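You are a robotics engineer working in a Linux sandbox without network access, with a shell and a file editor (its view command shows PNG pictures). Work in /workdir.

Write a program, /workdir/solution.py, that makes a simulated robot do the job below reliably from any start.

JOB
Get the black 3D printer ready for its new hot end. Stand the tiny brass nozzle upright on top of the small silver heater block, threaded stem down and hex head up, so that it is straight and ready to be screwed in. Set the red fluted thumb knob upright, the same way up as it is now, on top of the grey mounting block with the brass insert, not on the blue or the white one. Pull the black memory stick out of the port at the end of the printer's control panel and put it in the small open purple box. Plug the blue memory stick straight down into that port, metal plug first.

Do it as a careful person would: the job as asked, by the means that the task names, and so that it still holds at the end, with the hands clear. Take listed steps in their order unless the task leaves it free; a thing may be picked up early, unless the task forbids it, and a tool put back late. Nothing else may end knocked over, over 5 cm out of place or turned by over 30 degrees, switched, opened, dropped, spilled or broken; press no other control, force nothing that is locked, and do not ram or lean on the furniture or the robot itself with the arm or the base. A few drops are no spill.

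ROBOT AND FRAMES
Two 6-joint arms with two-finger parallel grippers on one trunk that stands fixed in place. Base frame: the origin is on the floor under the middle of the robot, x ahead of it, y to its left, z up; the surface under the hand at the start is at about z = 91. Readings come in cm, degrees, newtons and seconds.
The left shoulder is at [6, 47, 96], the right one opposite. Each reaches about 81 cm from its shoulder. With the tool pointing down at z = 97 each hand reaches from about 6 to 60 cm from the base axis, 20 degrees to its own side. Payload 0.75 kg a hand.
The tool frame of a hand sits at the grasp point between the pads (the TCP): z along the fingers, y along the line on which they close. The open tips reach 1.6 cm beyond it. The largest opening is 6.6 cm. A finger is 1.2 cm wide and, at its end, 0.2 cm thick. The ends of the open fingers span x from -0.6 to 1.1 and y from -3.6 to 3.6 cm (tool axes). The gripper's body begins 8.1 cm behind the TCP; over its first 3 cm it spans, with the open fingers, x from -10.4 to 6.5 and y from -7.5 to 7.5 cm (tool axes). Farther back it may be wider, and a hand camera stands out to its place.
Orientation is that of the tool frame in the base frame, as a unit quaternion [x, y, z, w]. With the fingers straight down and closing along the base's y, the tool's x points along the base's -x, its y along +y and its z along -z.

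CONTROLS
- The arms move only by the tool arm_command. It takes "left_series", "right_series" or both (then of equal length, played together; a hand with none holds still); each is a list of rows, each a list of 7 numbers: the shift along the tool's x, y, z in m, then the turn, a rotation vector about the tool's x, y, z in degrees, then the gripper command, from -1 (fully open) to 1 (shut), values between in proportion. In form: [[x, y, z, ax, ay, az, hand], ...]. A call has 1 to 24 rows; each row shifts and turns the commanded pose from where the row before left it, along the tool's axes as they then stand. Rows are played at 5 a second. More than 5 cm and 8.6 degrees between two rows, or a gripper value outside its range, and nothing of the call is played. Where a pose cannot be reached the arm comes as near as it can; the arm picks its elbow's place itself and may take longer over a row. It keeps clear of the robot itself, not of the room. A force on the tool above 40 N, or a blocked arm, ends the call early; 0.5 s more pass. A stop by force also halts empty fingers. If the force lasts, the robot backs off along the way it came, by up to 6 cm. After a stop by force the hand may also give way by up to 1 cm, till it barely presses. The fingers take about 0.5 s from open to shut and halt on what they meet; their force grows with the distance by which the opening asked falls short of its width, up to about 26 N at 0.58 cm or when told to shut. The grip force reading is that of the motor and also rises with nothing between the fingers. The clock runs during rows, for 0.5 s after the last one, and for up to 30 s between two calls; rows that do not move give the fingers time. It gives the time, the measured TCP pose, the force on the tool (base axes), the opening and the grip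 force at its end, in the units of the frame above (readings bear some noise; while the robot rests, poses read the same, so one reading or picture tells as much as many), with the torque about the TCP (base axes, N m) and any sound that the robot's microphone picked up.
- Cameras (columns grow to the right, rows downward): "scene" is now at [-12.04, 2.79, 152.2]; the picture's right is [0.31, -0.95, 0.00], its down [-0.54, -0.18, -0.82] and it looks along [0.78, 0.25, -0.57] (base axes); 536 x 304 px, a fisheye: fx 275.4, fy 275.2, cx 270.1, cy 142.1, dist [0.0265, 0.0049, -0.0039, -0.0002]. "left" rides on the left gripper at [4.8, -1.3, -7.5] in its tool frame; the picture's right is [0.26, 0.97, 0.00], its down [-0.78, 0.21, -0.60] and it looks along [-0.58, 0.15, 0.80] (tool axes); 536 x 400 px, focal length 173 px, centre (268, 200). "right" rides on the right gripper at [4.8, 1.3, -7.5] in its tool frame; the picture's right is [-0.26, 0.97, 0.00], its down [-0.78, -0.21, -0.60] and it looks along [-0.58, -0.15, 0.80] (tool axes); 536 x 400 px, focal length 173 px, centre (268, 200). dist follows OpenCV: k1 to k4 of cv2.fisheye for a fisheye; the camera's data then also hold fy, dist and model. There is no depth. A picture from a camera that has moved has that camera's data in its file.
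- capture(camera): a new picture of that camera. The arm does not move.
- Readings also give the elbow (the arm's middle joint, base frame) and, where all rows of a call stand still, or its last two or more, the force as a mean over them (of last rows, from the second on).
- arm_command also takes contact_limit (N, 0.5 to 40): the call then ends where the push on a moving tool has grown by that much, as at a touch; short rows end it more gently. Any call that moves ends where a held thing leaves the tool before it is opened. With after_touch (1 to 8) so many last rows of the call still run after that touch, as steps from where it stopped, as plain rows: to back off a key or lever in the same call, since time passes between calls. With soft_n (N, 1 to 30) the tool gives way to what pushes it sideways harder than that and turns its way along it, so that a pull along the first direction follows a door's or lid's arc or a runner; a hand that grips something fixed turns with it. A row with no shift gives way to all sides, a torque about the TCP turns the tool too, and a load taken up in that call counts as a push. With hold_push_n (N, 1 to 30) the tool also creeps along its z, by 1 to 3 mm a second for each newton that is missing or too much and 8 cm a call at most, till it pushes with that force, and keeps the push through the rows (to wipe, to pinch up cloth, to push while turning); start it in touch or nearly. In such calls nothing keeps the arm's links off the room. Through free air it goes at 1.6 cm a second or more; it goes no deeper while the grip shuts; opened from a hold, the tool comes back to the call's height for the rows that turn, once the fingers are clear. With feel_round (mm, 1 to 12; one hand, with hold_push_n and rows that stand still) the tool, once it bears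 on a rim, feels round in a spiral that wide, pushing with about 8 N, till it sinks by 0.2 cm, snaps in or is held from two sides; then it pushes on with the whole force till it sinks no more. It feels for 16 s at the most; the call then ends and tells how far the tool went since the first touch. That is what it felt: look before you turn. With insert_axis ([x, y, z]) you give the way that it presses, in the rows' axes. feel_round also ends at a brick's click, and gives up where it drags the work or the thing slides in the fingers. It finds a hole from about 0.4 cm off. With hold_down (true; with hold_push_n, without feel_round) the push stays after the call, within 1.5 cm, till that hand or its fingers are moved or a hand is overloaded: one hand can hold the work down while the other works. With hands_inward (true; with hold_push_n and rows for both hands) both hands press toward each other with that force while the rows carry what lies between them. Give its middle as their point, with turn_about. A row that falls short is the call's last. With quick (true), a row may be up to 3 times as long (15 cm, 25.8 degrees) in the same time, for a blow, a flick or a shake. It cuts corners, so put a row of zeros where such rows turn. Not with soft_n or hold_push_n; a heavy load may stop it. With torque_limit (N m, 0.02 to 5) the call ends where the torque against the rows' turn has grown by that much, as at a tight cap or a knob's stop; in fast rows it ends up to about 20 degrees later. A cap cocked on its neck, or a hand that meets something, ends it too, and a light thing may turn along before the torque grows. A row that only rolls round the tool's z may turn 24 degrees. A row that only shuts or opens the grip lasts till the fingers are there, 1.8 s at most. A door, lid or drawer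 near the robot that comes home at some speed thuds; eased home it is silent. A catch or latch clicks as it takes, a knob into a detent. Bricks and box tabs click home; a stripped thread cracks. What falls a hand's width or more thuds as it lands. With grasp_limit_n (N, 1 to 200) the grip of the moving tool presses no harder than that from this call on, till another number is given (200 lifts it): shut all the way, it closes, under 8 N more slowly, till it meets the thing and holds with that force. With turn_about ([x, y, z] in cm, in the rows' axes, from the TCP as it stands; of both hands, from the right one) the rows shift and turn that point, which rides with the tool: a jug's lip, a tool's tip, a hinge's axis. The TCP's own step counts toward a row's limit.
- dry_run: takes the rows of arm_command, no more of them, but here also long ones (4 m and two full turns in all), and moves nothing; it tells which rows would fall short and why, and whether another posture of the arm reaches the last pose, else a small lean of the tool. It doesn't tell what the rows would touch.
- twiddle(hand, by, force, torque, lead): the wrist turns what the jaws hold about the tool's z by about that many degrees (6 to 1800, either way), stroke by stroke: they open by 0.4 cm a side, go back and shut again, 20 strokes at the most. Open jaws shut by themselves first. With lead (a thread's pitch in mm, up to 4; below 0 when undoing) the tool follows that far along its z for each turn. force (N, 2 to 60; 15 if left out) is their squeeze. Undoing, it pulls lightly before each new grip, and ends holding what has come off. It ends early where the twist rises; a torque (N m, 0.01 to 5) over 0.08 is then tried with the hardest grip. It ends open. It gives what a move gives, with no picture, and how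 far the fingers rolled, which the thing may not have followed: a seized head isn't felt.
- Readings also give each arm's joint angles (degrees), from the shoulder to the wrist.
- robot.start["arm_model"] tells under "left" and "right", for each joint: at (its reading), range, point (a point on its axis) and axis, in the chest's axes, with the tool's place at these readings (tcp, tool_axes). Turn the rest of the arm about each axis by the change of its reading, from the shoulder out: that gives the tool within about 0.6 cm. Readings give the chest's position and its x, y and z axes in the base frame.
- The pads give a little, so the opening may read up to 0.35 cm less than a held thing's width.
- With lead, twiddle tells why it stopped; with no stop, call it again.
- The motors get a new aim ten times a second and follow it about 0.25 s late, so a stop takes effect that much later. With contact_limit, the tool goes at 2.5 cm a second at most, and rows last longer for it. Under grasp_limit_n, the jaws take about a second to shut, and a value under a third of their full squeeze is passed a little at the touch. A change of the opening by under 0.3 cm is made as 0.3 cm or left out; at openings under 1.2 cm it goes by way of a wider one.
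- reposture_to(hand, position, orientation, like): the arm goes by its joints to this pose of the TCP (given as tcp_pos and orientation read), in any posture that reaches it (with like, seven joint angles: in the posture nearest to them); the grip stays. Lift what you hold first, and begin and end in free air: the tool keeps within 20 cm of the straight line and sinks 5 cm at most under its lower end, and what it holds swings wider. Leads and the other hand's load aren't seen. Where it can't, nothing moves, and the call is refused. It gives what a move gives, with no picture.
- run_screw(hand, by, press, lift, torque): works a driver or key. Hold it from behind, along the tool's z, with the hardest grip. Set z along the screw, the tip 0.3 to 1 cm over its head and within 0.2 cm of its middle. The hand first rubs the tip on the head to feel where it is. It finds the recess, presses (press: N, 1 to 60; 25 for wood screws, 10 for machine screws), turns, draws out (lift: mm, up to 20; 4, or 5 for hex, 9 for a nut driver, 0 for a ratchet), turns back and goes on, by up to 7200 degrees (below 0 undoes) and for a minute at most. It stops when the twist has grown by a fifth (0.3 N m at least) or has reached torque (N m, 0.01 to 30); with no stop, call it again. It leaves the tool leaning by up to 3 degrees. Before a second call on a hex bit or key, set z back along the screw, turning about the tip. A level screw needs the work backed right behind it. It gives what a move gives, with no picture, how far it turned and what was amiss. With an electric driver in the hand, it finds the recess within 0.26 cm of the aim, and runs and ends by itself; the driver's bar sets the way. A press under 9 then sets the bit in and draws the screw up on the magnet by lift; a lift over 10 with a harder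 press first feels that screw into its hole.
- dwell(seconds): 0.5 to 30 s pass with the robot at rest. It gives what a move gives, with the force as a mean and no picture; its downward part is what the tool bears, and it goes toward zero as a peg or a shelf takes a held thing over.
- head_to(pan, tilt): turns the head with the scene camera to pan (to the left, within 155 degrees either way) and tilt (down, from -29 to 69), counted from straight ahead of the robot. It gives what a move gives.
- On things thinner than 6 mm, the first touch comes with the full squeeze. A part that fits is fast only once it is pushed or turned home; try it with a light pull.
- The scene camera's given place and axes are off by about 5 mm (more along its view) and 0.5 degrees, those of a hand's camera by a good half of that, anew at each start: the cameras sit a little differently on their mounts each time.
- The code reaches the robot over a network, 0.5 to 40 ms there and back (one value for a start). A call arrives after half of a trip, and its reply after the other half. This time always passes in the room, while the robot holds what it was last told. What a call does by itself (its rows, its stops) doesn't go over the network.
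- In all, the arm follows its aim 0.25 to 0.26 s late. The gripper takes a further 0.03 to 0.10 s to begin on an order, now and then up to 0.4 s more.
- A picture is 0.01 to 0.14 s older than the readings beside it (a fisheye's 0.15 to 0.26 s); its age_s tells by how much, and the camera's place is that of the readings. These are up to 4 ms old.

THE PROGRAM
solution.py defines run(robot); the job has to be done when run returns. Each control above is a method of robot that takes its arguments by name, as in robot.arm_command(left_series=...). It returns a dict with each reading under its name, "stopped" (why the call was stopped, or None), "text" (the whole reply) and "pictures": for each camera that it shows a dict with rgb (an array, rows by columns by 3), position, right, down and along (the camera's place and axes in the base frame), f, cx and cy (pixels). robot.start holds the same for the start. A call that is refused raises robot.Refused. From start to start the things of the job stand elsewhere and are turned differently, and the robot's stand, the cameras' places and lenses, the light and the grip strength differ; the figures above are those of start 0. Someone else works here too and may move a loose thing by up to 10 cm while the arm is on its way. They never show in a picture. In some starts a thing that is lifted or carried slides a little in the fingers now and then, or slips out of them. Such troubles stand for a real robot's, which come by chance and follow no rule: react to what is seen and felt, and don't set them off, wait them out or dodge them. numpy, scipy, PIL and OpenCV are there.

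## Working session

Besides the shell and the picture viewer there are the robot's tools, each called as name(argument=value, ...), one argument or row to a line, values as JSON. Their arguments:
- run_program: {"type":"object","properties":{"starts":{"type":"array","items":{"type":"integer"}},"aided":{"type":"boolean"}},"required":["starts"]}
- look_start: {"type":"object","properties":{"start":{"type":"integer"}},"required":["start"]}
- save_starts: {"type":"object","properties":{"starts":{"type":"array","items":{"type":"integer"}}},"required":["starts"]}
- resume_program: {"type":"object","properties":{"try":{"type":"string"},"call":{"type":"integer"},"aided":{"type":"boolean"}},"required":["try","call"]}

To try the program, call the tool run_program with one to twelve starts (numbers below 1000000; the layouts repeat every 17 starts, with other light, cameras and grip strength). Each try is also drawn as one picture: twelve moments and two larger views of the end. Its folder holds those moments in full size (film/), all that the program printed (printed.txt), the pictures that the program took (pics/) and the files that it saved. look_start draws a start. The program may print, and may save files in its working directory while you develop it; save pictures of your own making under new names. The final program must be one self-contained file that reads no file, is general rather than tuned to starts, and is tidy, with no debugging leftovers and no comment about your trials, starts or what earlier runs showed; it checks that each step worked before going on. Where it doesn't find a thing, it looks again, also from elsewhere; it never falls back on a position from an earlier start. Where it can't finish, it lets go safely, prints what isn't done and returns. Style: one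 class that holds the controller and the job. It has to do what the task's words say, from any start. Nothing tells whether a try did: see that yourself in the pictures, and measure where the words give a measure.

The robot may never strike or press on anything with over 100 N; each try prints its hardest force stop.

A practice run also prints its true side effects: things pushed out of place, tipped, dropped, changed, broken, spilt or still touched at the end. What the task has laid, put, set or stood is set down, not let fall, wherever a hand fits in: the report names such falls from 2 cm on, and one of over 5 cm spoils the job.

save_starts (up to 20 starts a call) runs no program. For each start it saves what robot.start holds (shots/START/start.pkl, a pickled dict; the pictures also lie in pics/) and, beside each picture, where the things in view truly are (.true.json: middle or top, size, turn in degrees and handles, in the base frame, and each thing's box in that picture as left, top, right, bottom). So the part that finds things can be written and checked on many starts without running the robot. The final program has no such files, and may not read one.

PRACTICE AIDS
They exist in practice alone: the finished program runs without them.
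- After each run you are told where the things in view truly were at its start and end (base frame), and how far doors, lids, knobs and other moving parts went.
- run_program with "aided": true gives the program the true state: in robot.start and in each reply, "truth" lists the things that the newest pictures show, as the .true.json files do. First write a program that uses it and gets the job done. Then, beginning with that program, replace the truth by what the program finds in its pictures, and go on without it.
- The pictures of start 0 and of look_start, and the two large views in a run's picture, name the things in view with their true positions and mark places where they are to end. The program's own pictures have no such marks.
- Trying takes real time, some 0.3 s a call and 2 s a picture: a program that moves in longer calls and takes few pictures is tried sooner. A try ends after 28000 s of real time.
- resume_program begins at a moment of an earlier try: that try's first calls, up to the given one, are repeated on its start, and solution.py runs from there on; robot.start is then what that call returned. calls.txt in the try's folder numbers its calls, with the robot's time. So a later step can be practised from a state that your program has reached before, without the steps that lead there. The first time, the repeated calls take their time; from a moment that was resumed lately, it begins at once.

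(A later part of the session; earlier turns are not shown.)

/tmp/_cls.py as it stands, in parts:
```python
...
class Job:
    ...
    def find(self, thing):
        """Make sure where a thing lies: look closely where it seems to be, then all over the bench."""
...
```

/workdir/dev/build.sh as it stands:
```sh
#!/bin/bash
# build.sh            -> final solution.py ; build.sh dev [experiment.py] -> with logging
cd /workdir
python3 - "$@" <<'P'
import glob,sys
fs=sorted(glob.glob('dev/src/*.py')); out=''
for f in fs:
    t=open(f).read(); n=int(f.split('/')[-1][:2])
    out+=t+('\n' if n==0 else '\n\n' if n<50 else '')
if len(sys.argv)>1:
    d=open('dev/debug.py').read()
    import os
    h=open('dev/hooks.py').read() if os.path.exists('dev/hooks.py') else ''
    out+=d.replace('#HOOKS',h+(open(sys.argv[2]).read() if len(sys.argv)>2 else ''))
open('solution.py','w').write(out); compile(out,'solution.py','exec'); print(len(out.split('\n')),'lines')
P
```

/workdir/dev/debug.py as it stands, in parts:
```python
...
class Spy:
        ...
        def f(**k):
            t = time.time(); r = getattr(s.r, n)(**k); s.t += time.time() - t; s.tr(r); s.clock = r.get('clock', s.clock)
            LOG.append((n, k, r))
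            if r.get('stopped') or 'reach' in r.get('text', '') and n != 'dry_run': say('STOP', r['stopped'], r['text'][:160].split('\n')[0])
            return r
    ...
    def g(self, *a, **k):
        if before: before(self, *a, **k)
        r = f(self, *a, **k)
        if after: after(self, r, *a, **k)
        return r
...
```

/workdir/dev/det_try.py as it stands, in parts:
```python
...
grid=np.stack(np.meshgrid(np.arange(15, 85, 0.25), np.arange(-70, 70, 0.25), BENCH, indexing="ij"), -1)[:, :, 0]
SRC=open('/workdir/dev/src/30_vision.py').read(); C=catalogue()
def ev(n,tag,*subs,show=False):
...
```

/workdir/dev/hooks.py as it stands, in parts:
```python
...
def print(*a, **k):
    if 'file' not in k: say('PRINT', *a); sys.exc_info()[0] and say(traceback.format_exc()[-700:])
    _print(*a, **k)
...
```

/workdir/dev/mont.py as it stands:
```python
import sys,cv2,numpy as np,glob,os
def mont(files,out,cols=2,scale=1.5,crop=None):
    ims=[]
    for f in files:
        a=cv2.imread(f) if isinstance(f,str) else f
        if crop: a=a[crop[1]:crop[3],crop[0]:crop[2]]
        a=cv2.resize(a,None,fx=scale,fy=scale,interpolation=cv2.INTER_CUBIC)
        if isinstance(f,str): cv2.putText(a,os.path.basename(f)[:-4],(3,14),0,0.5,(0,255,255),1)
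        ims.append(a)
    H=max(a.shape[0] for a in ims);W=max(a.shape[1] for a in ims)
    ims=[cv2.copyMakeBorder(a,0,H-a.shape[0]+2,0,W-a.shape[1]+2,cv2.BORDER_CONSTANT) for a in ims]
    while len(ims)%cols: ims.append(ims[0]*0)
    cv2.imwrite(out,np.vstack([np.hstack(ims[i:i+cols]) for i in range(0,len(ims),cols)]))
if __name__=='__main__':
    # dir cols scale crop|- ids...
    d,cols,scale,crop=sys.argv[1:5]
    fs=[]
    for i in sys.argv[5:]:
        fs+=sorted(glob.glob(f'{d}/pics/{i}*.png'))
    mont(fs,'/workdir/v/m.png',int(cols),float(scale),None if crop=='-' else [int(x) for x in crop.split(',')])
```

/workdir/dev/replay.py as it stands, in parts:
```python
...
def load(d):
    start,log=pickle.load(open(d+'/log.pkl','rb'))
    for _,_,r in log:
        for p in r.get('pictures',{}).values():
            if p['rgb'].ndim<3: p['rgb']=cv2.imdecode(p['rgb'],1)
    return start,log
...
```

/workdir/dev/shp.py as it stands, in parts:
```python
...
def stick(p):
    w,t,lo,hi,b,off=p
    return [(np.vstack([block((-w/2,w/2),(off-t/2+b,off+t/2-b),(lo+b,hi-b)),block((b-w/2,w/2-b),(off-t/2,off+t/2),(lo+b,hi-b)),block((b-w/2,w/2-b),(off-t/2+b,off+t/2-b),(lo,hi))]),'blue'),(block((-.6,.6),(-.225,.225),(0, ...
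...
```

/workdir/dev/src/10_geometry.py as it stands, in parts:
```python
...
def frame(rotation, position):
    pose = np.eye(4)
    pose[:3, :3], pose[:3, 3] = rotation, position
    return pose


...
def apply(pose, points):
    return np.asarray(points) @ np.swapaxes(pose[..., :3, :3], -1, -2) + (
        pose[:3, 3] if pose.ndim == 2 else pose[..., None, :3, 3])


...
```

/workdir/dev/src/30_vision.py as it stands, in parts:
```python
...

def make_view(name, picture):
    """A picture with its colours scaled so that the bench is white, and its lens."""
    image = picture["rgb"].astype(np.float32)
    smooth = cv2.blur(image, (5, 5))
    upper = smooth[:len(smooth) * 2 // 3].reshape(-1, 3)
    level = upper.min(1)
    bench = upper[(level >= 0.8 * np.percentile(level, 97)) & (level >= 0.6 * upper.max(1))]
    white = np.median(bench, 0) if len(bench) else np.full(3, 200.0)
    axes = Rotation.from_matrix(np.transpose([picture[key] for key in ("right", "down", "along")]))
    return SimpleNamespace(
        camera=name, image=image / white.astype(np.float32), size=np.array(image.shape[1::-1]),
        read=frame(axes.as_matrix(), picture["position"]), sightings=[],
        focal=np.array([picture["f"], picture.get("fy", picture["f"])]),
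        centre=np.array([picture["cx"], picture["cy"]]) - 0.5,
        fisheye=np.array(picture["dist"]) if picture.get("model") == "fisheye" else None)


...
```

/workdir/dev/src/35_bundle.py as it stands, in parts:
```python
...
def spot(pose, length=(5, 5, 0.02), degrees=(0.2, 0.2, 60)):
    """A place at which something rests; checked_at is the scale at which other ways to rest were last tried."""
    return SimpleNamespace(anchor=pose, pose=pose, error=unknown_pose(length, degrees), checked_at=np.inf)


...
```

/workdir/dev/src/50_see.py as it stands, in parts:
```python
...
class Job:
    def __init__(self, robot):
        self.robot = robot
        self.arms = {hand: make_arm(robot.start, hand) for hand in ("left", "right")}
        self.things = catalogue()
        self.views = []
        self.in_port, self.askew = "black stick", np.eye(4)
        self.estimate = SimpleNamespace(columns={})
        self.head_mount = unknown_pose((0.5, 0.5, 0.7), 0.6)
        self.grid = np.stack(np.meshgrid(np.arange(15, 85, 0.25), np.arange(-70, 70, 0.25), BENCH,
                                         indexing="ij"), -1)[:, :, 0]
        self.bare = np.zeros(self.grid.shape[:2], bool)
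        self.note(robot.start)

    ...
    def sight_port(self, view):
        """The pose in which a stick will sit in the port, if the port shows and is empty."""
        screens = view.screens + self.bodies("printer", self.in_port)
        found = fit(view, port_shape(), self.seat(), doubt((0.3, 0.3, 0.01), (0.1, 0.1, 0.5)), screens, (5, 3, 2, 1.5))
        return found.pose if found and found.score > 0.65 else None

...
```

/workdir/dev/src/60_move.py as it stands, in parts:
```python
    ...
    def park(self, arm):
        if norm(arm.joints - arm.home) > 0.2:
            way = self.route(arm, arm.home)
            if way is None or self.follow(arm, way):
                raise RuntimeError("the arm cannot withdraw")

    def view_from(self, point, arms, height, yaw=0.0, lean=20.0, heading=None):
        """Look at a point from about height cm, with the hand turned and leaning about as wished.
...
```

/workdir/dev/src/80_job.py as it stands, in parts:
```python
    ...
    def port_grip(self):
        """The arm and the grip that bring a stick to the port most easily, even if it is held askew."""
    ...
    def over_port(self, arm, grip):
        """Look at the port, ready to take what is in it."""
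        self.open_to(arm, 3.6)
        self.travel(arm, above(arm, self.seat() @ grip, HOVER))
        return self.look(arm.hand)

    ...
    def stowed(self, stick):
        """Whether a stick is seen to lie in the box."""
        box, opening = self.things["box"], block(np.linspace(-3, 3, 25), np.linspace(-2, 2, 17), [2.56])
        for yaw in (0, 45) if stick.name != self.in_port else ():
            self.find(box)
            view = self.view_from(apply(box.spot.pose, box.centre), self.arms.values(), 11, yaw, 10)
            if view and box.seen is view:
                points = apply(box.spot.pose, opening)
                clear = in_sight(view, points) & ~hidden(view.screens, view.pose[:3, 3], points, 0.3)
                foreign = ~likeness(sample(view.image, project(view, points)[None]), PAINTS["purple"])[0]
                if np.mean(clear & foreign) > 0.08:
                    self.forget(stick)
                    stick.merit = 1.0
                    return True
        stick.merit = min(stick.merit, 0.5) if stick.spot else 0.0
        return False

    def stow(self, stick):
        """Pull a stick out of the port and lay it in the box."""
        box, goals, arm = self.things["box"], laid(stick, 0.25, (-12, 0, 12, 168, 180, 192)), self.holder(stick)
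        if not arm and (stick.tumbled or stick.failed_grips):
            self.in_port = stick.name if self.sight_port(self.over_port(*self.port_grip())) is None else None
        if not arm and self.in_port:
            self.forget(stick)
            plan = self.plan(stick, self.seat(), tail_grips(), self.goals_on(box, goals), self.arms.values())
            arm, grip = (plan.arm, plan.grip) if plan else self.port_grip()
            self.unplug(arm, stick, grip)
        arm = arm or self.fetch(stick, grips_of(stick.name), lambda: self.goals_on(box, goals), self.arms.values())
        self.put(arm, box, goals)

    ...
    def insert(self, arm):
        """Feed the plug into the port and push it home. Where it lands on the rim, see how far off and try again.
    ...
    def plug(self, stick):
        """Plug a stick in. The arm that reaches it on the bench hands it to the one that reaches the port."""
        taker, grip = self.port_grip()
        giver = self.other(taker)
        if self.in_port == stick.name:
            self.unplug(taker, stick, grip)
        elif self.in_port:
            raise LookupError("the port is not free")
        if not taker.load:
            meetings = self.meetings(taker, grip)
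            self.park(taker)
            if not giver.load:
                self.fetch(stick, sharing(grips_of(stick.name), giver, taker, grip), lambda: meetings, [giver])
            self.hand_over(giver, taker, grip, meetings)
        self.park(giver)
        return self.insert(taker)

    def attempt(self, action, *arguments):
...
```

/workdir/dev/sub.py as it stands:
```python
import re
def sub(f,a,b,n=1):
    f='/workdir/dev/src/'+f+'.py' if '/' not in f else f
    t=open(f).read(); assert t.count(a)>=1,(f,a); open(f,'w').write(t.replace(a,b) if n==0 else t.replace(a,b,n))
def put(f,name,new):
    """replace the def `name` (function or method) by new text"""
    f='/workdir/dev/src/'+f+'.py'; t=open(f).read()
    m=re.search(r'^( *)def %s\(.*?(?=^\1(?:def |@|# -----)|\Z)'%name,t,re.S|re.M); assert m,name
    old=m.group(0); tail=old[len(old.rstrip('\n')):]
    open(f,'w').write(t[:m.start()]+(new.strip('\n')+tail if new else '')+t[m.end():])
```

View /workdir/v/m.png

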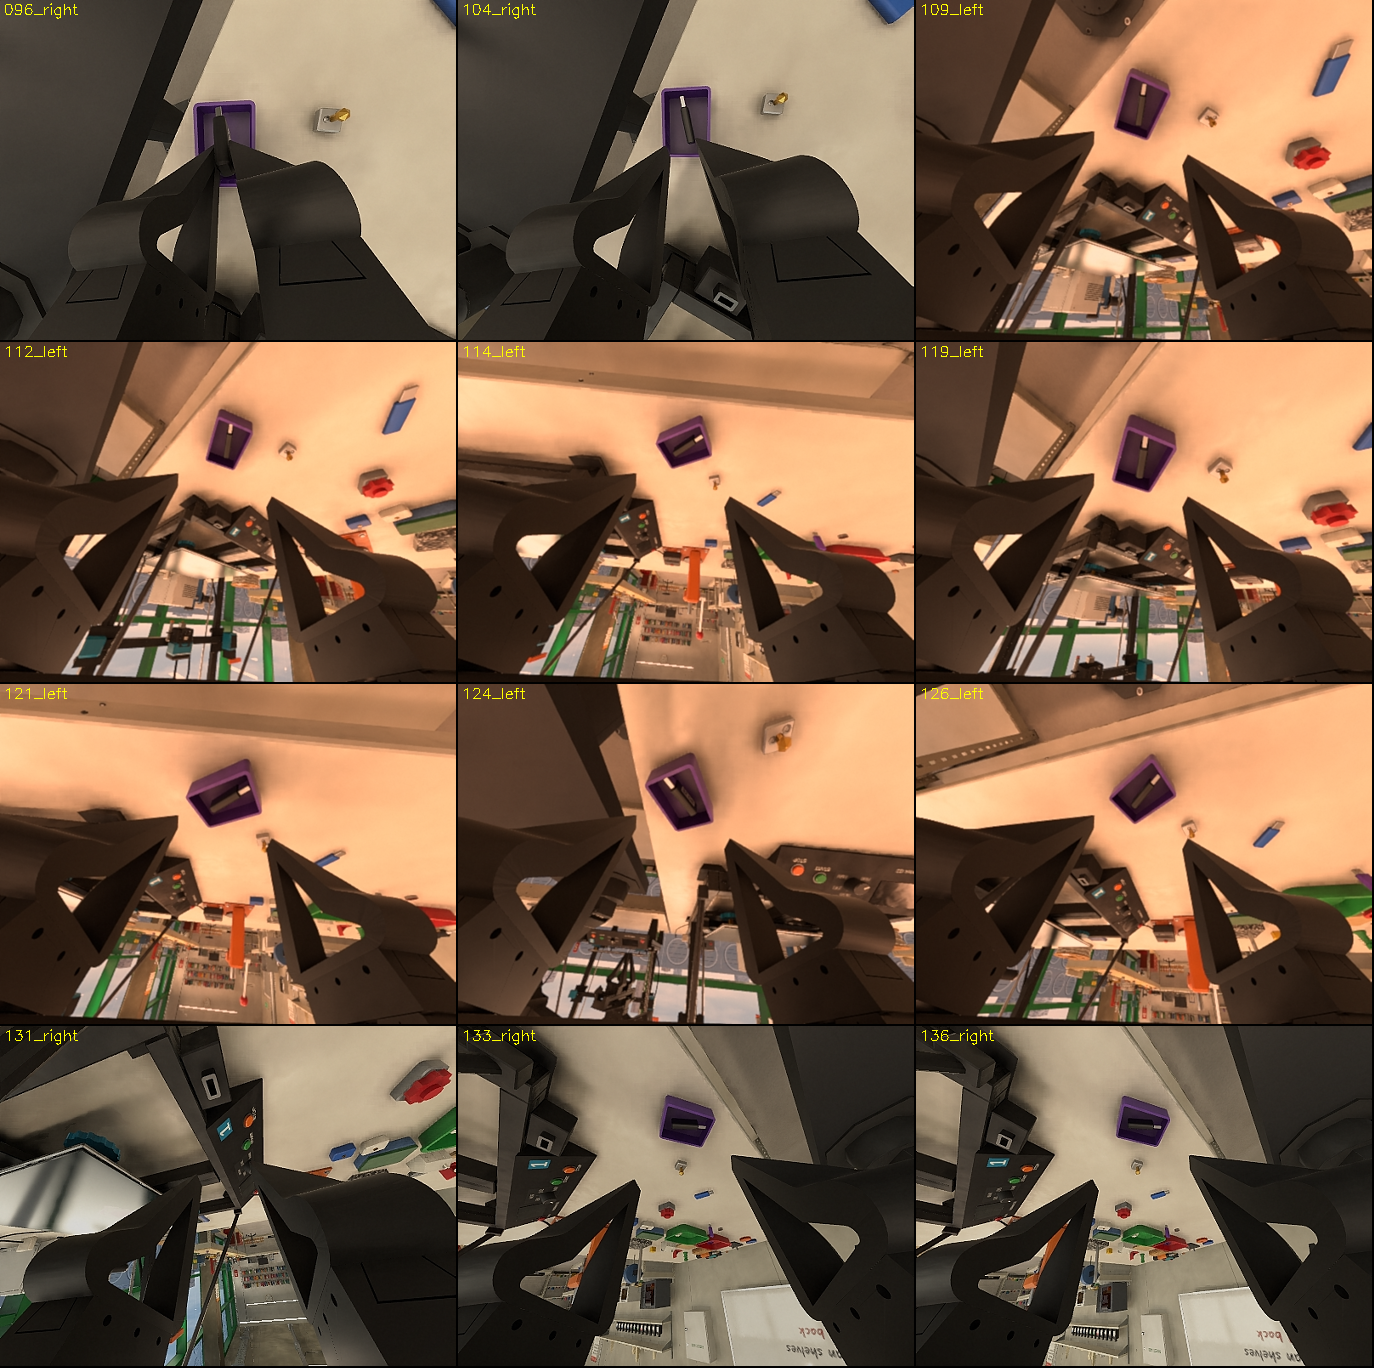

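```bash
cd /workdir; python3 dev/mont.py runs/022_start106 4 0.62 - 388 397 404 407 419 421 438 448 481 484 495 497 505 507 510 512; python3 - <<'P'
exec(open('/workdir/dev/lib.py').read())
for n in ('109_left','119_left','104_right','014_left'):
    im=cv2.imread(f'/workdir/runs/022_start106/pics/{n}.png')[:,:,::-1]
    j=json.load(open(f'/workdir/runs/022_start106/pics/{n}.json'))
    smooth=cv2.blur(im.astype(np.float32),(5,5)); upper=smooth[:266].reshape(-1,3); level=upper.min(1)
    b=upper[(level>=.8*np.percentile(level,97))&(level>=.6*upper.max(1))]
    print(n,len(b),np.median(b,0),(im[...,0]>=254).mean(),'fingers',np.median(smooth[330:,:100].reshape(-1,3),0))
    for lo,hi in ((40,70),(70,100),(100,130),(130,160),(160,200)):
        m=(upper[:,1]>lo)&(upper[:,1]<=hi)
        if m.any(): print('   ',lo,m.sum(),np.median(upper[m]/upper[m][:,1:2],0))
im=cv2.imread(f'/workdir/runs/022_start106/pics/119_left.png')[:,:,::-1]
print(im[92:100:2,262:290:6])
P
```

```text
109_left 753 [221.68 179.   142.6 ] 0.2102238805970149 fingers [49.4  32.56 21.64]
    40 31189 [1.46 1.   0.73]
    70 12655 [1.47 1.   0.71]
    100 7062 [1.46 1.   0.71]
    130 9815 [1.44 1.   0.71]
    160 51997 [1.38 1.   0.71]
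119_left 2615 [254.72 211.88 154.84] 0.23225746268656716 fingers [69.2  47.52 33.76]
    40 27573 [1.45 1.   0.74]
    70 10344 [1.48 1.   0.7 ]
    100 8909 [1.46 1.   0.71]
    130 13017 [1.44 1.   0.71]
    160 38714 [1.36 1.   0.72]
104_right 53640 [195.12 176.48 146.24] 0.0 fingers [45.28 40.08 33.48]
    40 55236 [1.11 1.   0.88]
    70 3866 [1.13 1.   0.84]
    100 5127 [1.13 1.   0.83]
    130 8227 [1.12 1.   0.84]
    160 48364 [1.11 1.   0.83]
014_left 10462 [254.76 216.52 162.96] 0.3552098880597015 fingers [75.44 50.84 35.56]
    40 16693 [1.51 1.   0.69]
    70 7934 [1.44 1.   0.71]
    100 9739 [1.41 1.   0.7 ]
    130 6869 [1.44 1.   0.71]
    160 54670 [1.32 1.   0.71]
[[[ 82  42  53]
  [ 79  41  47]
  [111  73  58]
  [126  83  57]
  [142  95  66]]

 [[ 84  43  54]
  [ 81  42  53]
  [ 78  42  42]
  [115  76  55]
  [131  86  60]]

 [[ 85  43  56]
  [ 84  43  54]
  [ 79  41  48]
  [ 83  46  42]
  [127  86  61]]

 [[ 85  42  56]
  [ 86  45  57]
  [ 81  42  51]
  [ 79  42  47]
  [113  73  59]]]
```

View /workdir/v/m.png

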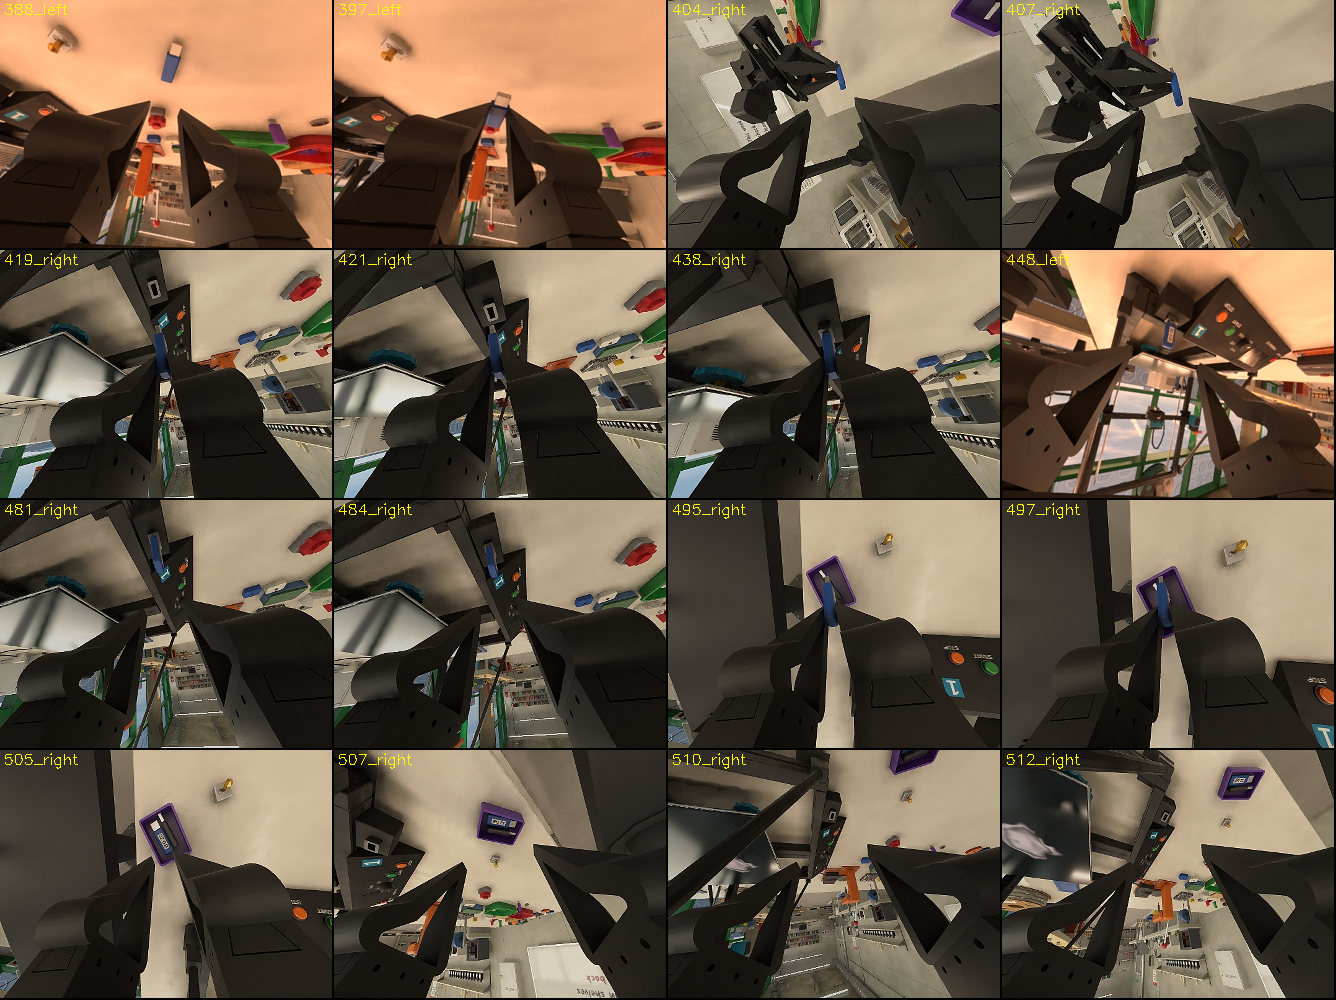

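save_starts(
  starts=[200,201,202,203,204,205,206,207,208,209,210,211,212,213,214,215,216,217,218,219],
)

```text
shots/200: start.pkl, pics/000_scene.true.json, pics/000_right.true.json, pics/000_left.true.json
shots/201: start.pkl, pics/000_scene.true.json, pics/000_right.true.json, pics/000_left.true.json
shots/202: start.pkl, pics/000_scene.true.json, pics/000_right.true.json, pics/000_left.true.json
shots/203: start.pkl, pics/000_scene.true.json, pics/000_right.true.json, pics/000_left.true.json
shots/204: start.pkl, pics/000_scene.true.json, pics/000_right.true.json, pics/000_left.true.json
shots/205: start.pkl, pics/000_scene.true.json, pics/000_right.true.json, pics/000_left.true.json
shots/206: start.pkl, pics/000_scene.true.json, pics/000_right.true.json, pics/000_left.true.json
shots/207: start.pkl, pics/000_scene.true.json, pics/000_right.true.json, pics/000_left.true.json
shots/208: start.pkl, pics/000_scene.true.json, pics/000_right.true.json, pics/000_left.true.json
shots/209: start.pkl, pics/000_scene.true.json, pics/000_right.true.json, pics/000_left.true.json
shots/210: start.pkl, pics/000_scene.true.json, pics/000_right.true.json, pics/000_left.true.json
shots/211: start.pkl, pics/000_scene.true.json, pics/000_right.true.json, pics/000_left.true.json
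shots/212: start.pkl, pics/000_scene.true.json, pics/000_right.true.json, pics/000_left.true.json
shots/213: start.pkl, pics/000_scene.true.json, pics/000_right.true.json, pics/000_left.true.json
shots/214: start.pkl, pics/000_scene.true.json, pics/000_right.true.json, pics/000_left.true.json
shots/215: start.pkl, pics/000_scene.true.json, pics/000_right.true.json, pics/000_left.true.json
shots/216: start.pkl, pics/000_scene.true.json, pics/000_right.true.json, pics/000_left.true.json
shots/217: start.pkl, pics/000_scene.true.json, pics/000_right.true.json, pics/000_left.true.json
shots/218: start.pkl, pics/000_scene.true.json, pics/000_right.true.json, pics/000_left.true.json
shots/219: start.pkl, pics/000_scene.true.json, pics/000_right.true.json, pics/000_left.true.json
```

```bash
cd /workdir
ls shots; ls shots/200; df -h /workdir | tail -1; du -sh runs shots
```

```text
0
1
10
11
12
13
14
15
16
2
200
201
202
203
204
205
206
207
208
209
210
211
212
213
214
215
216
217
218
219
3
4
5
6
7
8
9
pics
start.pkl
/dev/vda        252G  7.2G   75G   9% /
3.0G	runs
95M	shots
```

save_starts(
  starts=[220,221,222,223,224,225,226,227,228,229,230,231,232,233,234,235,236,237,238,239],
)

```text
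shots/220: start.pkl, pics/000_scene.true.json, pics/000_right.true.json, pics/000_left.true.json
shots/221: start.pkl, pics/000_scene.true.json, pics/000_right.true.json, pics/000_left.true.json
shots/222: start.pkl, pics/000_scene.true.json, pics/000_right.true.json, pics/000_left.true.json
shots/223: start.pkl, pics/000_scene.true.json, pics/000_right.true.json, pics/000_left.true.json
shots/224: start.pkl, pics/000_scene.true.json, pics/000_right.true.json, pics/000_left.true.json
shots/225: start.pkl, pics/000_scene.true.json, pics/000_right.true.json, pics/000_left.true.json
shots/226: start.pkl, pics/000_scene.true.json, pics/000_right.true.json, pics/000_left.true.json
shots/227: start.pkl, pics/000_scene.true.json, pics/000_right.true.json, pics/000_left.true.json
shots/228: start.pkl, pics/000_scene.true.json, pics/000_right.true.json, pics/000_left.true.json
shots/229: start.pkl, pics/000_scene.true.json, pics/000_right.true.json, pics/000_left.true.json
shots/230: start.pkl, pics/000_scene.true.json, pics/000_right.true.json, pics/000_left.true.json
shots/231: start.pkl, pics/000_scene.true.json, pics/000_right.true.json, pics/000_left.true.json
shots/232: start.pkl, pics/000_scene.true.json, pics/000_right.true.json, pics/000_left.true.json
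shots/233: start.pkl, pics/000_scene.true.json, pics/000_right.true.json, pics/000_left.true.json
shots/234: start.pkl, pics/000_scene.true.json, pics/000_right.true.json, pics/000_left.true.json
shots/235: start.pkl, pics/000_scene.true.json, pics/000_right.true.json, pics/000_left.true.json
shots/236: start.pkl, pics/000_scene.true.json, pics/000_right.true.json, pics/000_left.true.json
shots/237: start.pkl, pics/000_scene.true.json, pics/000_right.true.json, pics/000_left.true.json
shots/238: start.pkl, pics/000_scene.true.json, pics/000_right.true.json, pics/000_left.true.json
shots/239: start.pkl, pics/000_scene.true.json, pics/000_right.true.json, pics/000_left.true.json
```

save_starts(
  starts=[240,241,242,243,244,245,246,247,248,249,250,251,252,253,254,255,256,257,258,259],
)

```text
shots/240: start.pkl, pics/000_scene.true.json, pics/000_right.true.json, pics/000_left.true.json
shots/241: start.pkl, pics/000_scene.true.json, pics/000_right.true.json, pics/000_left.true.json
shots/242: start.pkl, pics/000_scene.true.json, pics/000_right.true.json, pics/000_left.true.json
shots/243: start.pkl, pics/000_scene.true.json, pics/000_right.true.json, pics/000_left.true.json
shots/244: start.pkl, pics/000_scene.true.json, pics/000_right.true.json, pics/000_left.true.json
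shots/245: start.pkl, pics/000_scene.true.json, pics/000_right.true.json, pics/000_left.true.json
shots/246: start.pkl, pics/000_scene.true.json, pics/000_right.true.json, pics/000_left.true.json
shots/247: start.pkl, pics/000_scene.true.json, pics/000_right.true.json, pics/000_left.true.json
shots/248: start.pkl, pics/000_scene.true.json, pics/000_right.true.json, pics/000_left.true.json
shots/249: start.pkl, pics/000_scene.true.json, pics/000_right.true.json, pics/000_left.true.json
shots/250: start.pkl, pics/000_scene.true.json, pics/000_right.true.json, pics/000_left.true.json
shots/251: start.pkl, pics/000_scene.true.json, pics/000_right.true.json, pics/000_left.true.json
shots/252: start.pkl, pics/000_scene.true.json, pics/000_right.true.json, pics/000_left.true.json
shots/253: start.pkl, pics/000_scene.true.json, pics/000_right.true.json, pics/000_left.true.json
shots/254: start.pkl, pics/000_scene.true.json, pics/000_right.true.json, pics/000_left.true.json
shots/255: start.pkl, pics/000_scene.true.json, pics/000_right.true.json, pics/000_left.true.json
shots/256: start.pkl, pics/000_scene.true.json, pics/000_right.true.json, pics/000_left.true.json
shots/257: start.pkl, pics/000_scene.true.json, pics/000_right.true.json, pics/000_left.true.json
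shots/258: start.pkl, pics/000_scene.true.json, pics/000_right.true.json, pics/000_left.true.json
shots/259: start.pkl, pics/000_scene.true.json, pics/000_right.true.json, pics/000_left.true.json
```

save_starts(
  starts=[260,261,262,263,264,265,266,267,268,269,270,271,272,273,274,275,276,277,278,279],
)

```text
shots/260: start.pkl, pics/000_scene.true.json, pics/000_right.true.json, pics/000_left.true.json
shots/261: start.pkl, pics/000_scene.true.json, pics/000_right.true.json, pics/000_left.true.json
shots/262: start.pkl, pics/000_scene.true.json, pics/000_right.true.json, pics/000_left.true.json
shots/263: start.pkl, pics/000_scene.true.json, pics/000_right.true.json, pics/000_left.true.json
shots/264: start.pkl, pics/000_scene.true.json, pics/000_right.true.json, pics/000_left.true.json
shots/265: start.pkl, pics/000_scene.true.json, pics/000_right.true.json, pics/000_left.true.json
shots/266: start.pkl, pics/000_scene.true.json, pics/000_right.true.json, pics/000_left.true.json
shots/267: start.pkl, pics/000_scene.true.json, pics/000_right.true.json, pics/000_left.true.json
shots/268: start.pkl, pics/000_scene.true.json, pics/000_right.true.json, pics/000_left.true.json
shots/269: start.pkl, pics/000_scene.true.json, pics/000_right.true.json, pics/000_left.true.json
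shots/270: start.pkl, pics/000_scene.true.json, pics/000_right.true.json, pics/000_left.true.json
shots/271: start.pkl, pics/000_scene.true.json, pics/000_right.true.json, pics/000_left.true.json
shots/272: start.pkl, pics/000_scene.true.json, pics/000_right.true.json, pics/000_left.true.json
shots/273: start.pkl, pics/000_scene.true.json, pics/000_right.true.json, pics/000_left.true.json
shots/274: start.pkl, pics/000_scene.true.json, pics/000_right.true.json, pics/000_left.true.json
shots/275: start.pkl, pics/000_scene.true.json, pics/000_right.true.json, pics/000_left.true.json
shots/276: start.pkl, pics/000_scene.true.json, pics/000_right.true.json, pics/000_left.true.json
shots/277: start.pkl, pics/000_scene.true.json, pics/000_right.true.json, pics/000_left.true.json
shots/278: start.pkl, pics/000_scene.true.json, pics/000_right.true.json, pics/000_left.true.json
shots/279: start.pkl, pics/000_scene.true.json, pics/000_right.true.json, pics/000_left.true.json
```

save_starts(
  starts=[280,281,282,283,284,285,286,287,288,289,290,291,292,293,294,295,296,297,298,299],
)

```text
shots/280: start.pkl, pics/000_scene.true.json, pics/000_right.true.json, pics/000_left.true.json
shots/281: start.pkl, pics/000_scene.true.json, pics/000_right.true.json, pics/000_left.true.json
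shots/282: start.pkl, pics/000_scene.true.json, pics/000_right.true.json, pics/000_left.true.json
shots/283: start.pkl, pics/000_scene.true.json, pics/000_right.true.json, pics/000_left.true.json
shots/284: start.pkl, pics/000_scene.true.json, pics/000_right.true.json, pics/000_left.true.json
shots/285: start.pkl, pics/000_scene.true.json, pics/000_right.true.json, pics/000_left.true.json
shots/286: start.pkl, pics/000_scene.true.json, pics/000_right.true.json, pics/000_left.true.json
shots/287: start.pkl, pics/000_scene.true.json, pics/000_right.true.json, pics/000_left.true.json
shots/288: start.pkl, pics/000_scene.true.json, pics/000_right.true.json, pics/000_left.true.json
shots/289: start.pkl, pics/000_scene.true.json, pics/000_right.true.json, pics/000_left.true.json
shots/290: start.pkl, pics/000_scene.true.json, pics/000_right.true.json, pics/000_left.true.json
shots/291: start.pkl, pics/000_scene.true.json, pics/000_right.true.json, pics/000_left.true.json
shots/292: start.pkl, pics/000_scene.true.json, pics/000_right.true.json, pics/000_left.true.json
shots/293: start.pkl, pics/000_scene.true.json, pics/000_right.true.json, pics/000_left.true.json
shots/294: start.pkl, pics/000_scene.true.json, pics/000_right.true.json, pics/000_left.true.json
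shots/295: start.pkl, pics/000_scene.true.json, pics/000_right.true.json, pics/000_left.true.json
shots/296: start.pkl, pics/000_scene.true.json, pics/000_right.true.json, pics/000_left.true.json
shots/297: start.pkl, pics/000_scene.true.json, pics/000_right.true.json, pics/000_left.true.json
shots/298: start.pkl, pics/000_scene.true.json, pics/000_right.true.json, pics/000_left.true.json
shots/299: start.pkl, pics/000_scene.true.json, pics/000_right.true.json, pics/000_left.true.json
```

```bash
cd /workdir; cat > dev/cams.py <<'P'
exec(open('/workdir/dev/lib.py').read())
rows=[]
srcs=[(int(d.split('/')[-1]),d) for d in glob.glob('/workdir/shots/*')]
seen={s for s,_ in srcs}
for d in sorted(glob.glob('/workdir/runs/*_start*')):
    try: s=int(d.split('start')[-1])
    except: continue
    if s not in seen and os.path.exists(d+'/pics/000_left.png'): seen.add(s); srcs.append((s,d))
for s,d in sorted(srcs):
    for c in ('left','right','scene'):
        im=cv2.imread(f'{d}/pics/000_{c}.png')[:,:,::-1].astype(np.float32)
        sm=cv2.blur(im,(5,5)).reshape(-1,3)+1
        ok=sm[(sm.max(1)<245)&(sm.min(1)>20)]
        cast=np.median(ok/ok[:,1:2],0); g=im[...,1]
        noise=np.median(np.abs(g-cv2.blur(g,(3,3))))/np.percentile(g,90)*100
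        gx=np.hypot(*np.gradient(cv2.GaussianBlur(g,(0,0),.3))); gx2=np.hypot(*np.gradient(cv2.GaussianBlur(g,(0,0),2)))
        rows.append((s,c,cast[0],cast[2],np.percentile(g,90),(im.max(2)>=250).mean(),noise,np.percentile(gx,99)/np.percentile(gx2,99)))
pickle.dump(rows,open('/workdir/v/cams.pkl','wb'))
for c in ('left','right','scene'):
    R=np.array([(r[0],*r[2:]) for r in rows if r[1]==c]); print(c,len(R))
    for k,n in enumerate(('R/G','B/G','g90','clip','noise','sharp'),1):
        o=np.argsort(R[:,k]); f=lambda ix:' '.join('%d:%.2f'%(R[i,0],R[i,k]) for i in ix)
        print('  ',n,f(o[:4]),'| med %.2f |'%np.median(R[:,k]),f(o[-6:]), '| 106: %.2f'%R[R[:,0]==106,k][0])
P
python3 dev/cams.py
```

```text
left 165
   R/G 275:0.92 47:0.97 222:0.97 224:0.98 | med 1.04 | 55:1.13 283:1.13 231:1.15 107:1.16 247:1.17 106:1.46 | 106: 1.46
   B/G 106:0.70 55:0.81 283:0.81 247:0.82 | med 0.90 | 208:0.97 299:0.97 200:0.98 271:0.98 15:0.98 275:0.98 | 106: 0.70
   g90 281:155.00 289:168.00 255:169.00 24:172.00 | med 211.00 | 0:254.00 259:255.00 222:255.00 47:255.00 43:255.00 8:255.00 | 106: 196.00
   clip 2:0.00 5:0.00 13:0.00 15:0.00 | med 0.00 | 47:0.23 0:0.24 106:0.26 222:0.26 259:0.26 8:0.29 | 106: 0.26
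   noise 259:0.17 15:0.22 243:0.22 206:0.23 | med 0.42 | 226:0.85 16:0.87 18:0.88 298:0.89 247:0.89 281:1.00 | 106: 0.28
   sharp 233:1.72 23:1.75 200:1.75 270:1.78 | med 2.42 | 54:3.16 111:3.19 297:3.20 211:3.22 208:3.27 294:3.34 | 106: 2.20
right 165
   R/G 104:0.94 272:0.95 235:0.95 284:0.96 | med 1.04 | 33:1.12 48:1.13 203:1.13 231:1.13 207:1.18 281:1.19 | 106: 1.10
   B/G 231:0.83 106:0.84 207:0.84 283:0.85 | med 0.91 | 285:0.97 6:0.97 42:0.98 49:0.98 209:0.99 208:0.99 | 106: 0.84
   g90 285:164.00 9:165.00 248:166.00 49:167.00 | med 213.00 | 20:255.00 253:255.00 237:255.00 214:255.00 107:255.00 108:255.00 | 106: 176.00
   clip 5:0.00 9:0.00 30:0.00 28:0.00 | med 0.01 | 29:0.19 214:0.19 107:0.20 20:0.20 108:0.21 237:0.27 | 106: 0.00
   noise 292:0.22 215:0.22 10:0.23 220:0.25 | med 0.44 | 255:0.81 275:0.81 283:0.85 248:0.87 267:0.92 202:0.93 | 106: 0.44
   sharp 28:1.77 249:1.81 265:1.82 257:1.85 | med 2.42 | 222:3.36 6:3.41 283:3.43 240:3.45 13:3.45 106:3.55 | 106: 3.55
scene 165
   R/G 297:0.90 5:0.95 230:0.95 212:0.96 | med 1.04 | 27:1.10 201:1.10 268:1.11 29:1.12 103:1.18 256:1.21 | 106: 1.06
   B/G 256:0.82 29:0.84 289:0.84 283:0.84 | med 0.91 | 3:0.98 262:0.98 200:0.98 49:0.98 5:0.98 261:1.04 | 106: 0.89
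   g90 31:169.00 296:170.00 231:171.00 216:172.00 | med 211.00 | 232:252.00 112:253.00 243:254.00 14:254.00 23:255.00 234:255.00 | 106: 224.00
   clip 6:0.00 10:0.00 15:0.00 29:0.00 | med 0.01 | 112:0.16 232:0.17 234:0.17 14:0.18 56:0.18 23:0.19 | 106: 0.04
   noise 243:0.22 264:0.25 234:0.26 23:0.26 | med 0.54 | 49:0.90 241:0.90 25:0.97 110:0.98 250:1.00 209:1.18 | 106: 0.60
   sharp 211:2.13 200:2.15 288:2.16 204:2.18 | med 2.53 | 265:3.03 260:3.04 292:3.04 55:3.08 209:3.09 283:3.14 | 106: 2.44
```

```bash
cd /workdir; python3 - <<'P'
exec(open('dev/sub.py').read())
put('30_vision','make_view','''
def whitened(rgb):
    """A picture with its colours scaled so that the bench is white.

    Most of the room is grey, which tells the colour cast. An overexposed channel is no darker than the others.
    """
    image = rgb.astype(np.float32)
    colours = cv2.blur(image, (5, 5))[::3, ::3].reshape(-1, 3)
    sound = np.vstack([colours[(colours.max(1) < 245) & (colours.min(1) > 20)], np.ones(3, np.float32)])
    image /= np.median(sound / sound[:, 1:2], 0)
    image = np.maximum(image, np.where(rgb < 248, image, image.max(2, keepdims=True)).min(2, keepdims=True))
    upper = cv2.blur(image, (5, 5))[:len(image) * 2 // 3].reshape(-1, 3)
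    level = upper.min(1)
    bench = upper[(level >= 0.8 * np.percentile(level, 97)) & (level >= 0.66 * upper.max(1))]
    return image / (np.median(bench, 0) if len(bench) else 200)


def make_view(name, picture):
    """A picture, its camera's pose as read, and its lens."""
    image = whitened(picture["rgb"])
    axes = Rotation.from_matrix(np.transpose([picture[key] for key in ("right", "down", "along")]))
    return SimpleNamespace(
        camera=name, image=image, size=np.array(image.shape[1::-1]),
        read=frame(axes.as_matrix(), picture["position"]), sightings=[],
        focal=np.array([picture["f"], picture.get("fy", picture["f"])]),
        centre=np.array([picture["cx"], picture["cy"]]) - 0.5,
        fisheye=np.array(picture["dist"]) if picture.get("model") == "fisheye" else None)
''')
P
cat > dev/wb.py <<'P'
exec(open('/workdir/dev/lib.py').read())
def old(rgb):
    image=rgb.astype(np.float32); smooth=cv2.blur(image,(5,5)); upper=smooth[:len(smooth)*2//3].reshape(-1,3); level=upper.min(1)
    bench=upper[(level>=.8*np.percentile(level,97))&(level>=.6*upper.max(1))]
    return image/(np.median(bench,0) if len(bench) else 200)
if __name__=='__main__':
  for d in sorted(glob.glob('/workdir/runs/022_*'))+[f'/workdir/runs/019_start{s}' for s in (43,47,55)]:
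    for c in ('left','right'):
        R=[]
        for f in sorted(glob.glob(d+f'/pics/*_{c}.png'))[:24:2]:
            rgb=cv2.imread(f)[:,:,::-1]; m=(rgb.max(2)<200)&(rgb.min(2)>30); n=whitened(rgb); assert n.dtype==np.float32
            R.append(np.median(n[m]/old(rgb)[m],0))
        R=np.array(R); print(d[-8:],c,np.median(R,0),R.min(0),R.max(0)) if np.abs(R-1).max()>.03 else None
  ims=[]
  for f in ['022_start106/pics/119_left','022_start106/pics/109_left','022_start106/pics/030_left',sorted(glob.glob('/workdir/runs/019_start47/pics/*left.png'))[4][14:-4]]:
    rgb=cv2.imread('/workdir/runs/'+f+'.png')[:,:,::-1]
    ims+=[(np.clip(g(rgb)/1.15,0,1)*255).astype(np.uint8)[:260,:,::-1] for g in (old,whitened)]
  mont(ims,'/workdir/v/m.png',2,.9)
P
python3 dev/wb.py
```

```text
start102 left [1. 1. 1.] [0.98 0.98 1.  ] [1.03 1.03 1.04]
start102 right [0.99 1.   1.  ] [0.93 0.96 1.  ] [1. 1. 1.]
start103 left [1. 1. 1.] [0.98 1.   1.  ] [1.02 1.04 1.27]
start103 right [1. 1. 1.] [1. 1. 1.] [1.02 1.04 1.08]
start104 left [1. 1. 1.] [1. 1. 1.] [1.05 1.05 1.07]
start105 left [1. 1. 1.] [0.97 0.99 1.  ] [1.02 1.03 1.03]
start106 left [0.92 1.1  1.14] [0.72 0.82 0.96] [0.98 1.14 1.21]
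start107 left [0.89 0.99 1.  ] [0.75 0.87 0.99] [0.96 1.   1.02]
start107 right [0.87 0.94 1.  ] [0.81 0.89 1.  ] [0.97 1.   1.  ]
start108 left [1. 1. 1.] [0.98 0.99 1.  ] [1.03 1.04 1.04]
start108 right [0.83 0.92 1.  ] [0.79 0.87 1.  ] [0.91 0.97 1.  ]
start109 left [1. 1. 1.] [0.94 0.97 1.  ] [1.01 1.01 1.01]
start110 left [1.   1.   1.01] [1. 1. 1.] [1.06 1.08 1.12]
start112 right [1. 1. 1.] [1. 1. 1.] [1.08 1.12 1.18]
start113 left [1. 1. 1.] [1. 1. 1.] [1.01 1.02 1.03]
start113 right [1. 1. 1.] [0.91 0.98 1.  ] [1.09 1.17 1.31]
_start43 left [0.89 0.91 1.  ] [0.86 0.88 1.  ] [0.94 0.96 1.  ]
_start43 right [0.99 1.   1.  ] [0.87 0.92 0.98] [1.   1.01 1.01]
_start47 left [1. 1. 1.] [0.97 0.93 1.  ] [1.01 1.01 1.01]
_start47 right [0.96 1.   1.  ] [0.85 0.92 1.  ] [1.01 1.01 1.01]
_start55 left [1. 1. 1.] [0.93 0.98 0.99] [1.1  1.14 1.2 ]
_start55 right [1. 1. 1.] [1. 1. 1.] [1.2  1.29 1.44]
```

View /workdir/v/m.png

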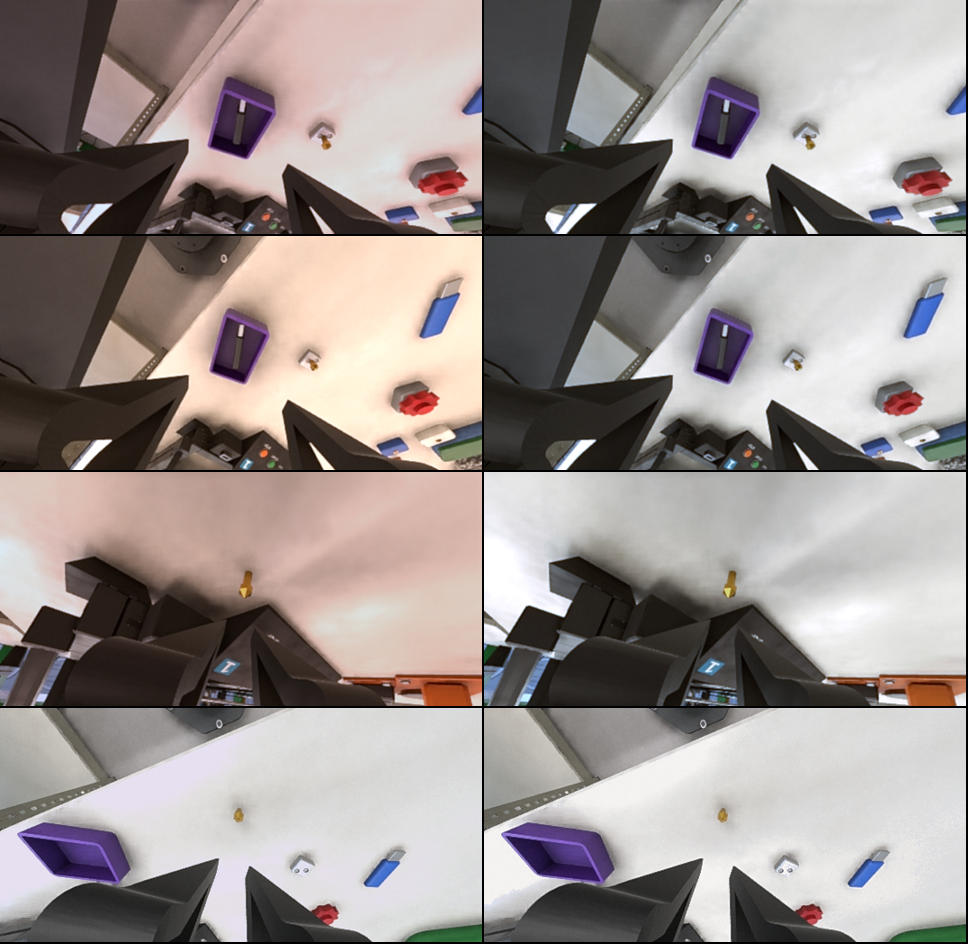

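```bash
cd /workdir; cat > dev/wb2.py <<'P'
exec(open('/workdir/dev/wb.py').read().split("if __name__")[0])
R=[]
fs=[f for d in sorted(glob.glob('/workdir/runs/022_*')+glob.glob('/workdir/runs/019_*')) if not d.endswith('106') for f in sorted(glob.glob(d+'/pics/*.png'))]
for f in fs:
    rgb=cv2.imread(f)[:,:,::-1]; m=(rgb.max(2)<200)&(rgb.min(2)>30); m[1::2]=False
    R.append(np.median(whitened(rgb)[m]/old(rgb)[m],0))
R=np.array(R); o=np.argsort(-R.max(1)); o2=np.argsort(R.min(1)); print(len(R),(R.max(1)>1.12).sum(),(R.min(1)<.8).sum())
ims=[]
for i in list(o[:18:2])+list(o2[:6:2]):
    print(fs[i][14:],R[i]); rgb=cv2.imread(fs[i])[:,:,::-1]
    ims+=[(np.clip(g(rgb)/1.3,0,1)*255).astype(np.uint8)[:,:,::-1] for g in (old,whitened)]
mont(ims,'/workdir/v/m.png',6,.42)
P
python3 dev/wb2.py
```

```text
1047 20 5
019_start55/pics/223_right.png [1.2  1.29 1.44]
019_start55/pics/286_right.png [1.18 1.28 1.43]
019_start55/pics/213_right.png [1.14 1.24 1.38]
022_start110/pics/015_left.png [1.17 1.22 1.33]
019_start55/pics/130_right.png [1.15 1.22 1.31]
022_start113/pics/015_left.png [1.06 1.11 1.24]
022_start103/pics/131_left.png [0.95 1.01 1.21]
019_start55/pics/039_left.png [1.1  1.14 1.19]
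022_start110/pics/026_left.png [1.06 1.11 1.17]
022_start107/pics/152_left.png [0.75 0.87 1.02]
022_start108/pics/155_right.png [0.79 0.87 1.  ]
022_start113/pics/214_right.png [0.8  0.84 0.96]
```

View /workdir/v/m.png

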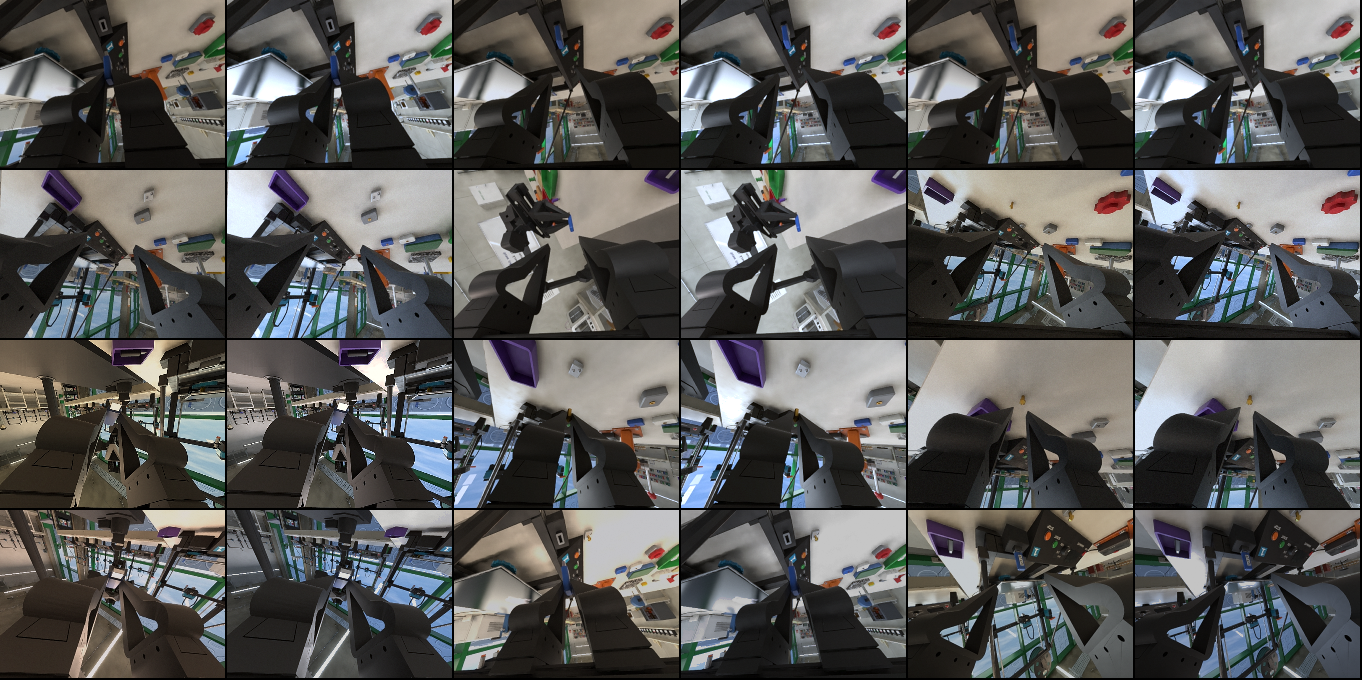

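```bash
cd /workdir; python3 - <<'P'
exec(open('dev/sub.py').read())
sub('80_job','''        if not arm and (stick.tumbled or stick.failed_grips):
            self.in_port = stick.name if self.sight_port(self.over_port(*self.port_grip())) is None else None
        if not arm and self.in_port:
''','''        if not arm and (stick.tumbled or stick.failed_grips) and not self.port_refilled:
            self.in_port = stick.name if self.sight_port(self.over_port(*self.port_grip())) is None else None
        if not arm and self.in_port == stick.name:
''')
sub('80_job','''        self.park(giver)
        return self.insert(taker)''','''        self.park(giver)
        self.port_refilled = True
        self.insert(taker)''')
sub('50_see','''self.in_port, self.askew = "black stick", np.eye(4)''','''self.in_port, self.askew, self.port_refilled = "black stick", np.eye(4), False''')
sub('80_job','''        for yaw in (0, 45) if stick.name != self.in_port else ():
            self.find(box)
            view = self.view_from(apply(box.spot.pose, box.centre), self.arms.values(), 11, yaw, 10)
''','''        looks = [(self.arms.values(), 0)] + [([arm], 45) for arm in self.arms.values()]
        for arms, yaw in looks if stick.name != self.in_port else ():
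            self.find(box)
            view = self.view_from(apply(box.spot.pose, box.centre), arms, 11, yaw, 10)
''')
P
grep -n "insert" dev/hooks.py | head -3; bash dev/build.sh dev
```

```text
33:for _n in ('stand', 'stow', 'plug', 'hand_over', 'insert', 'pull', 'push_home', 'unload'): wrap(_n, None, lambda s, *a, _n=_n: say('====', _n))
2046 lines
```

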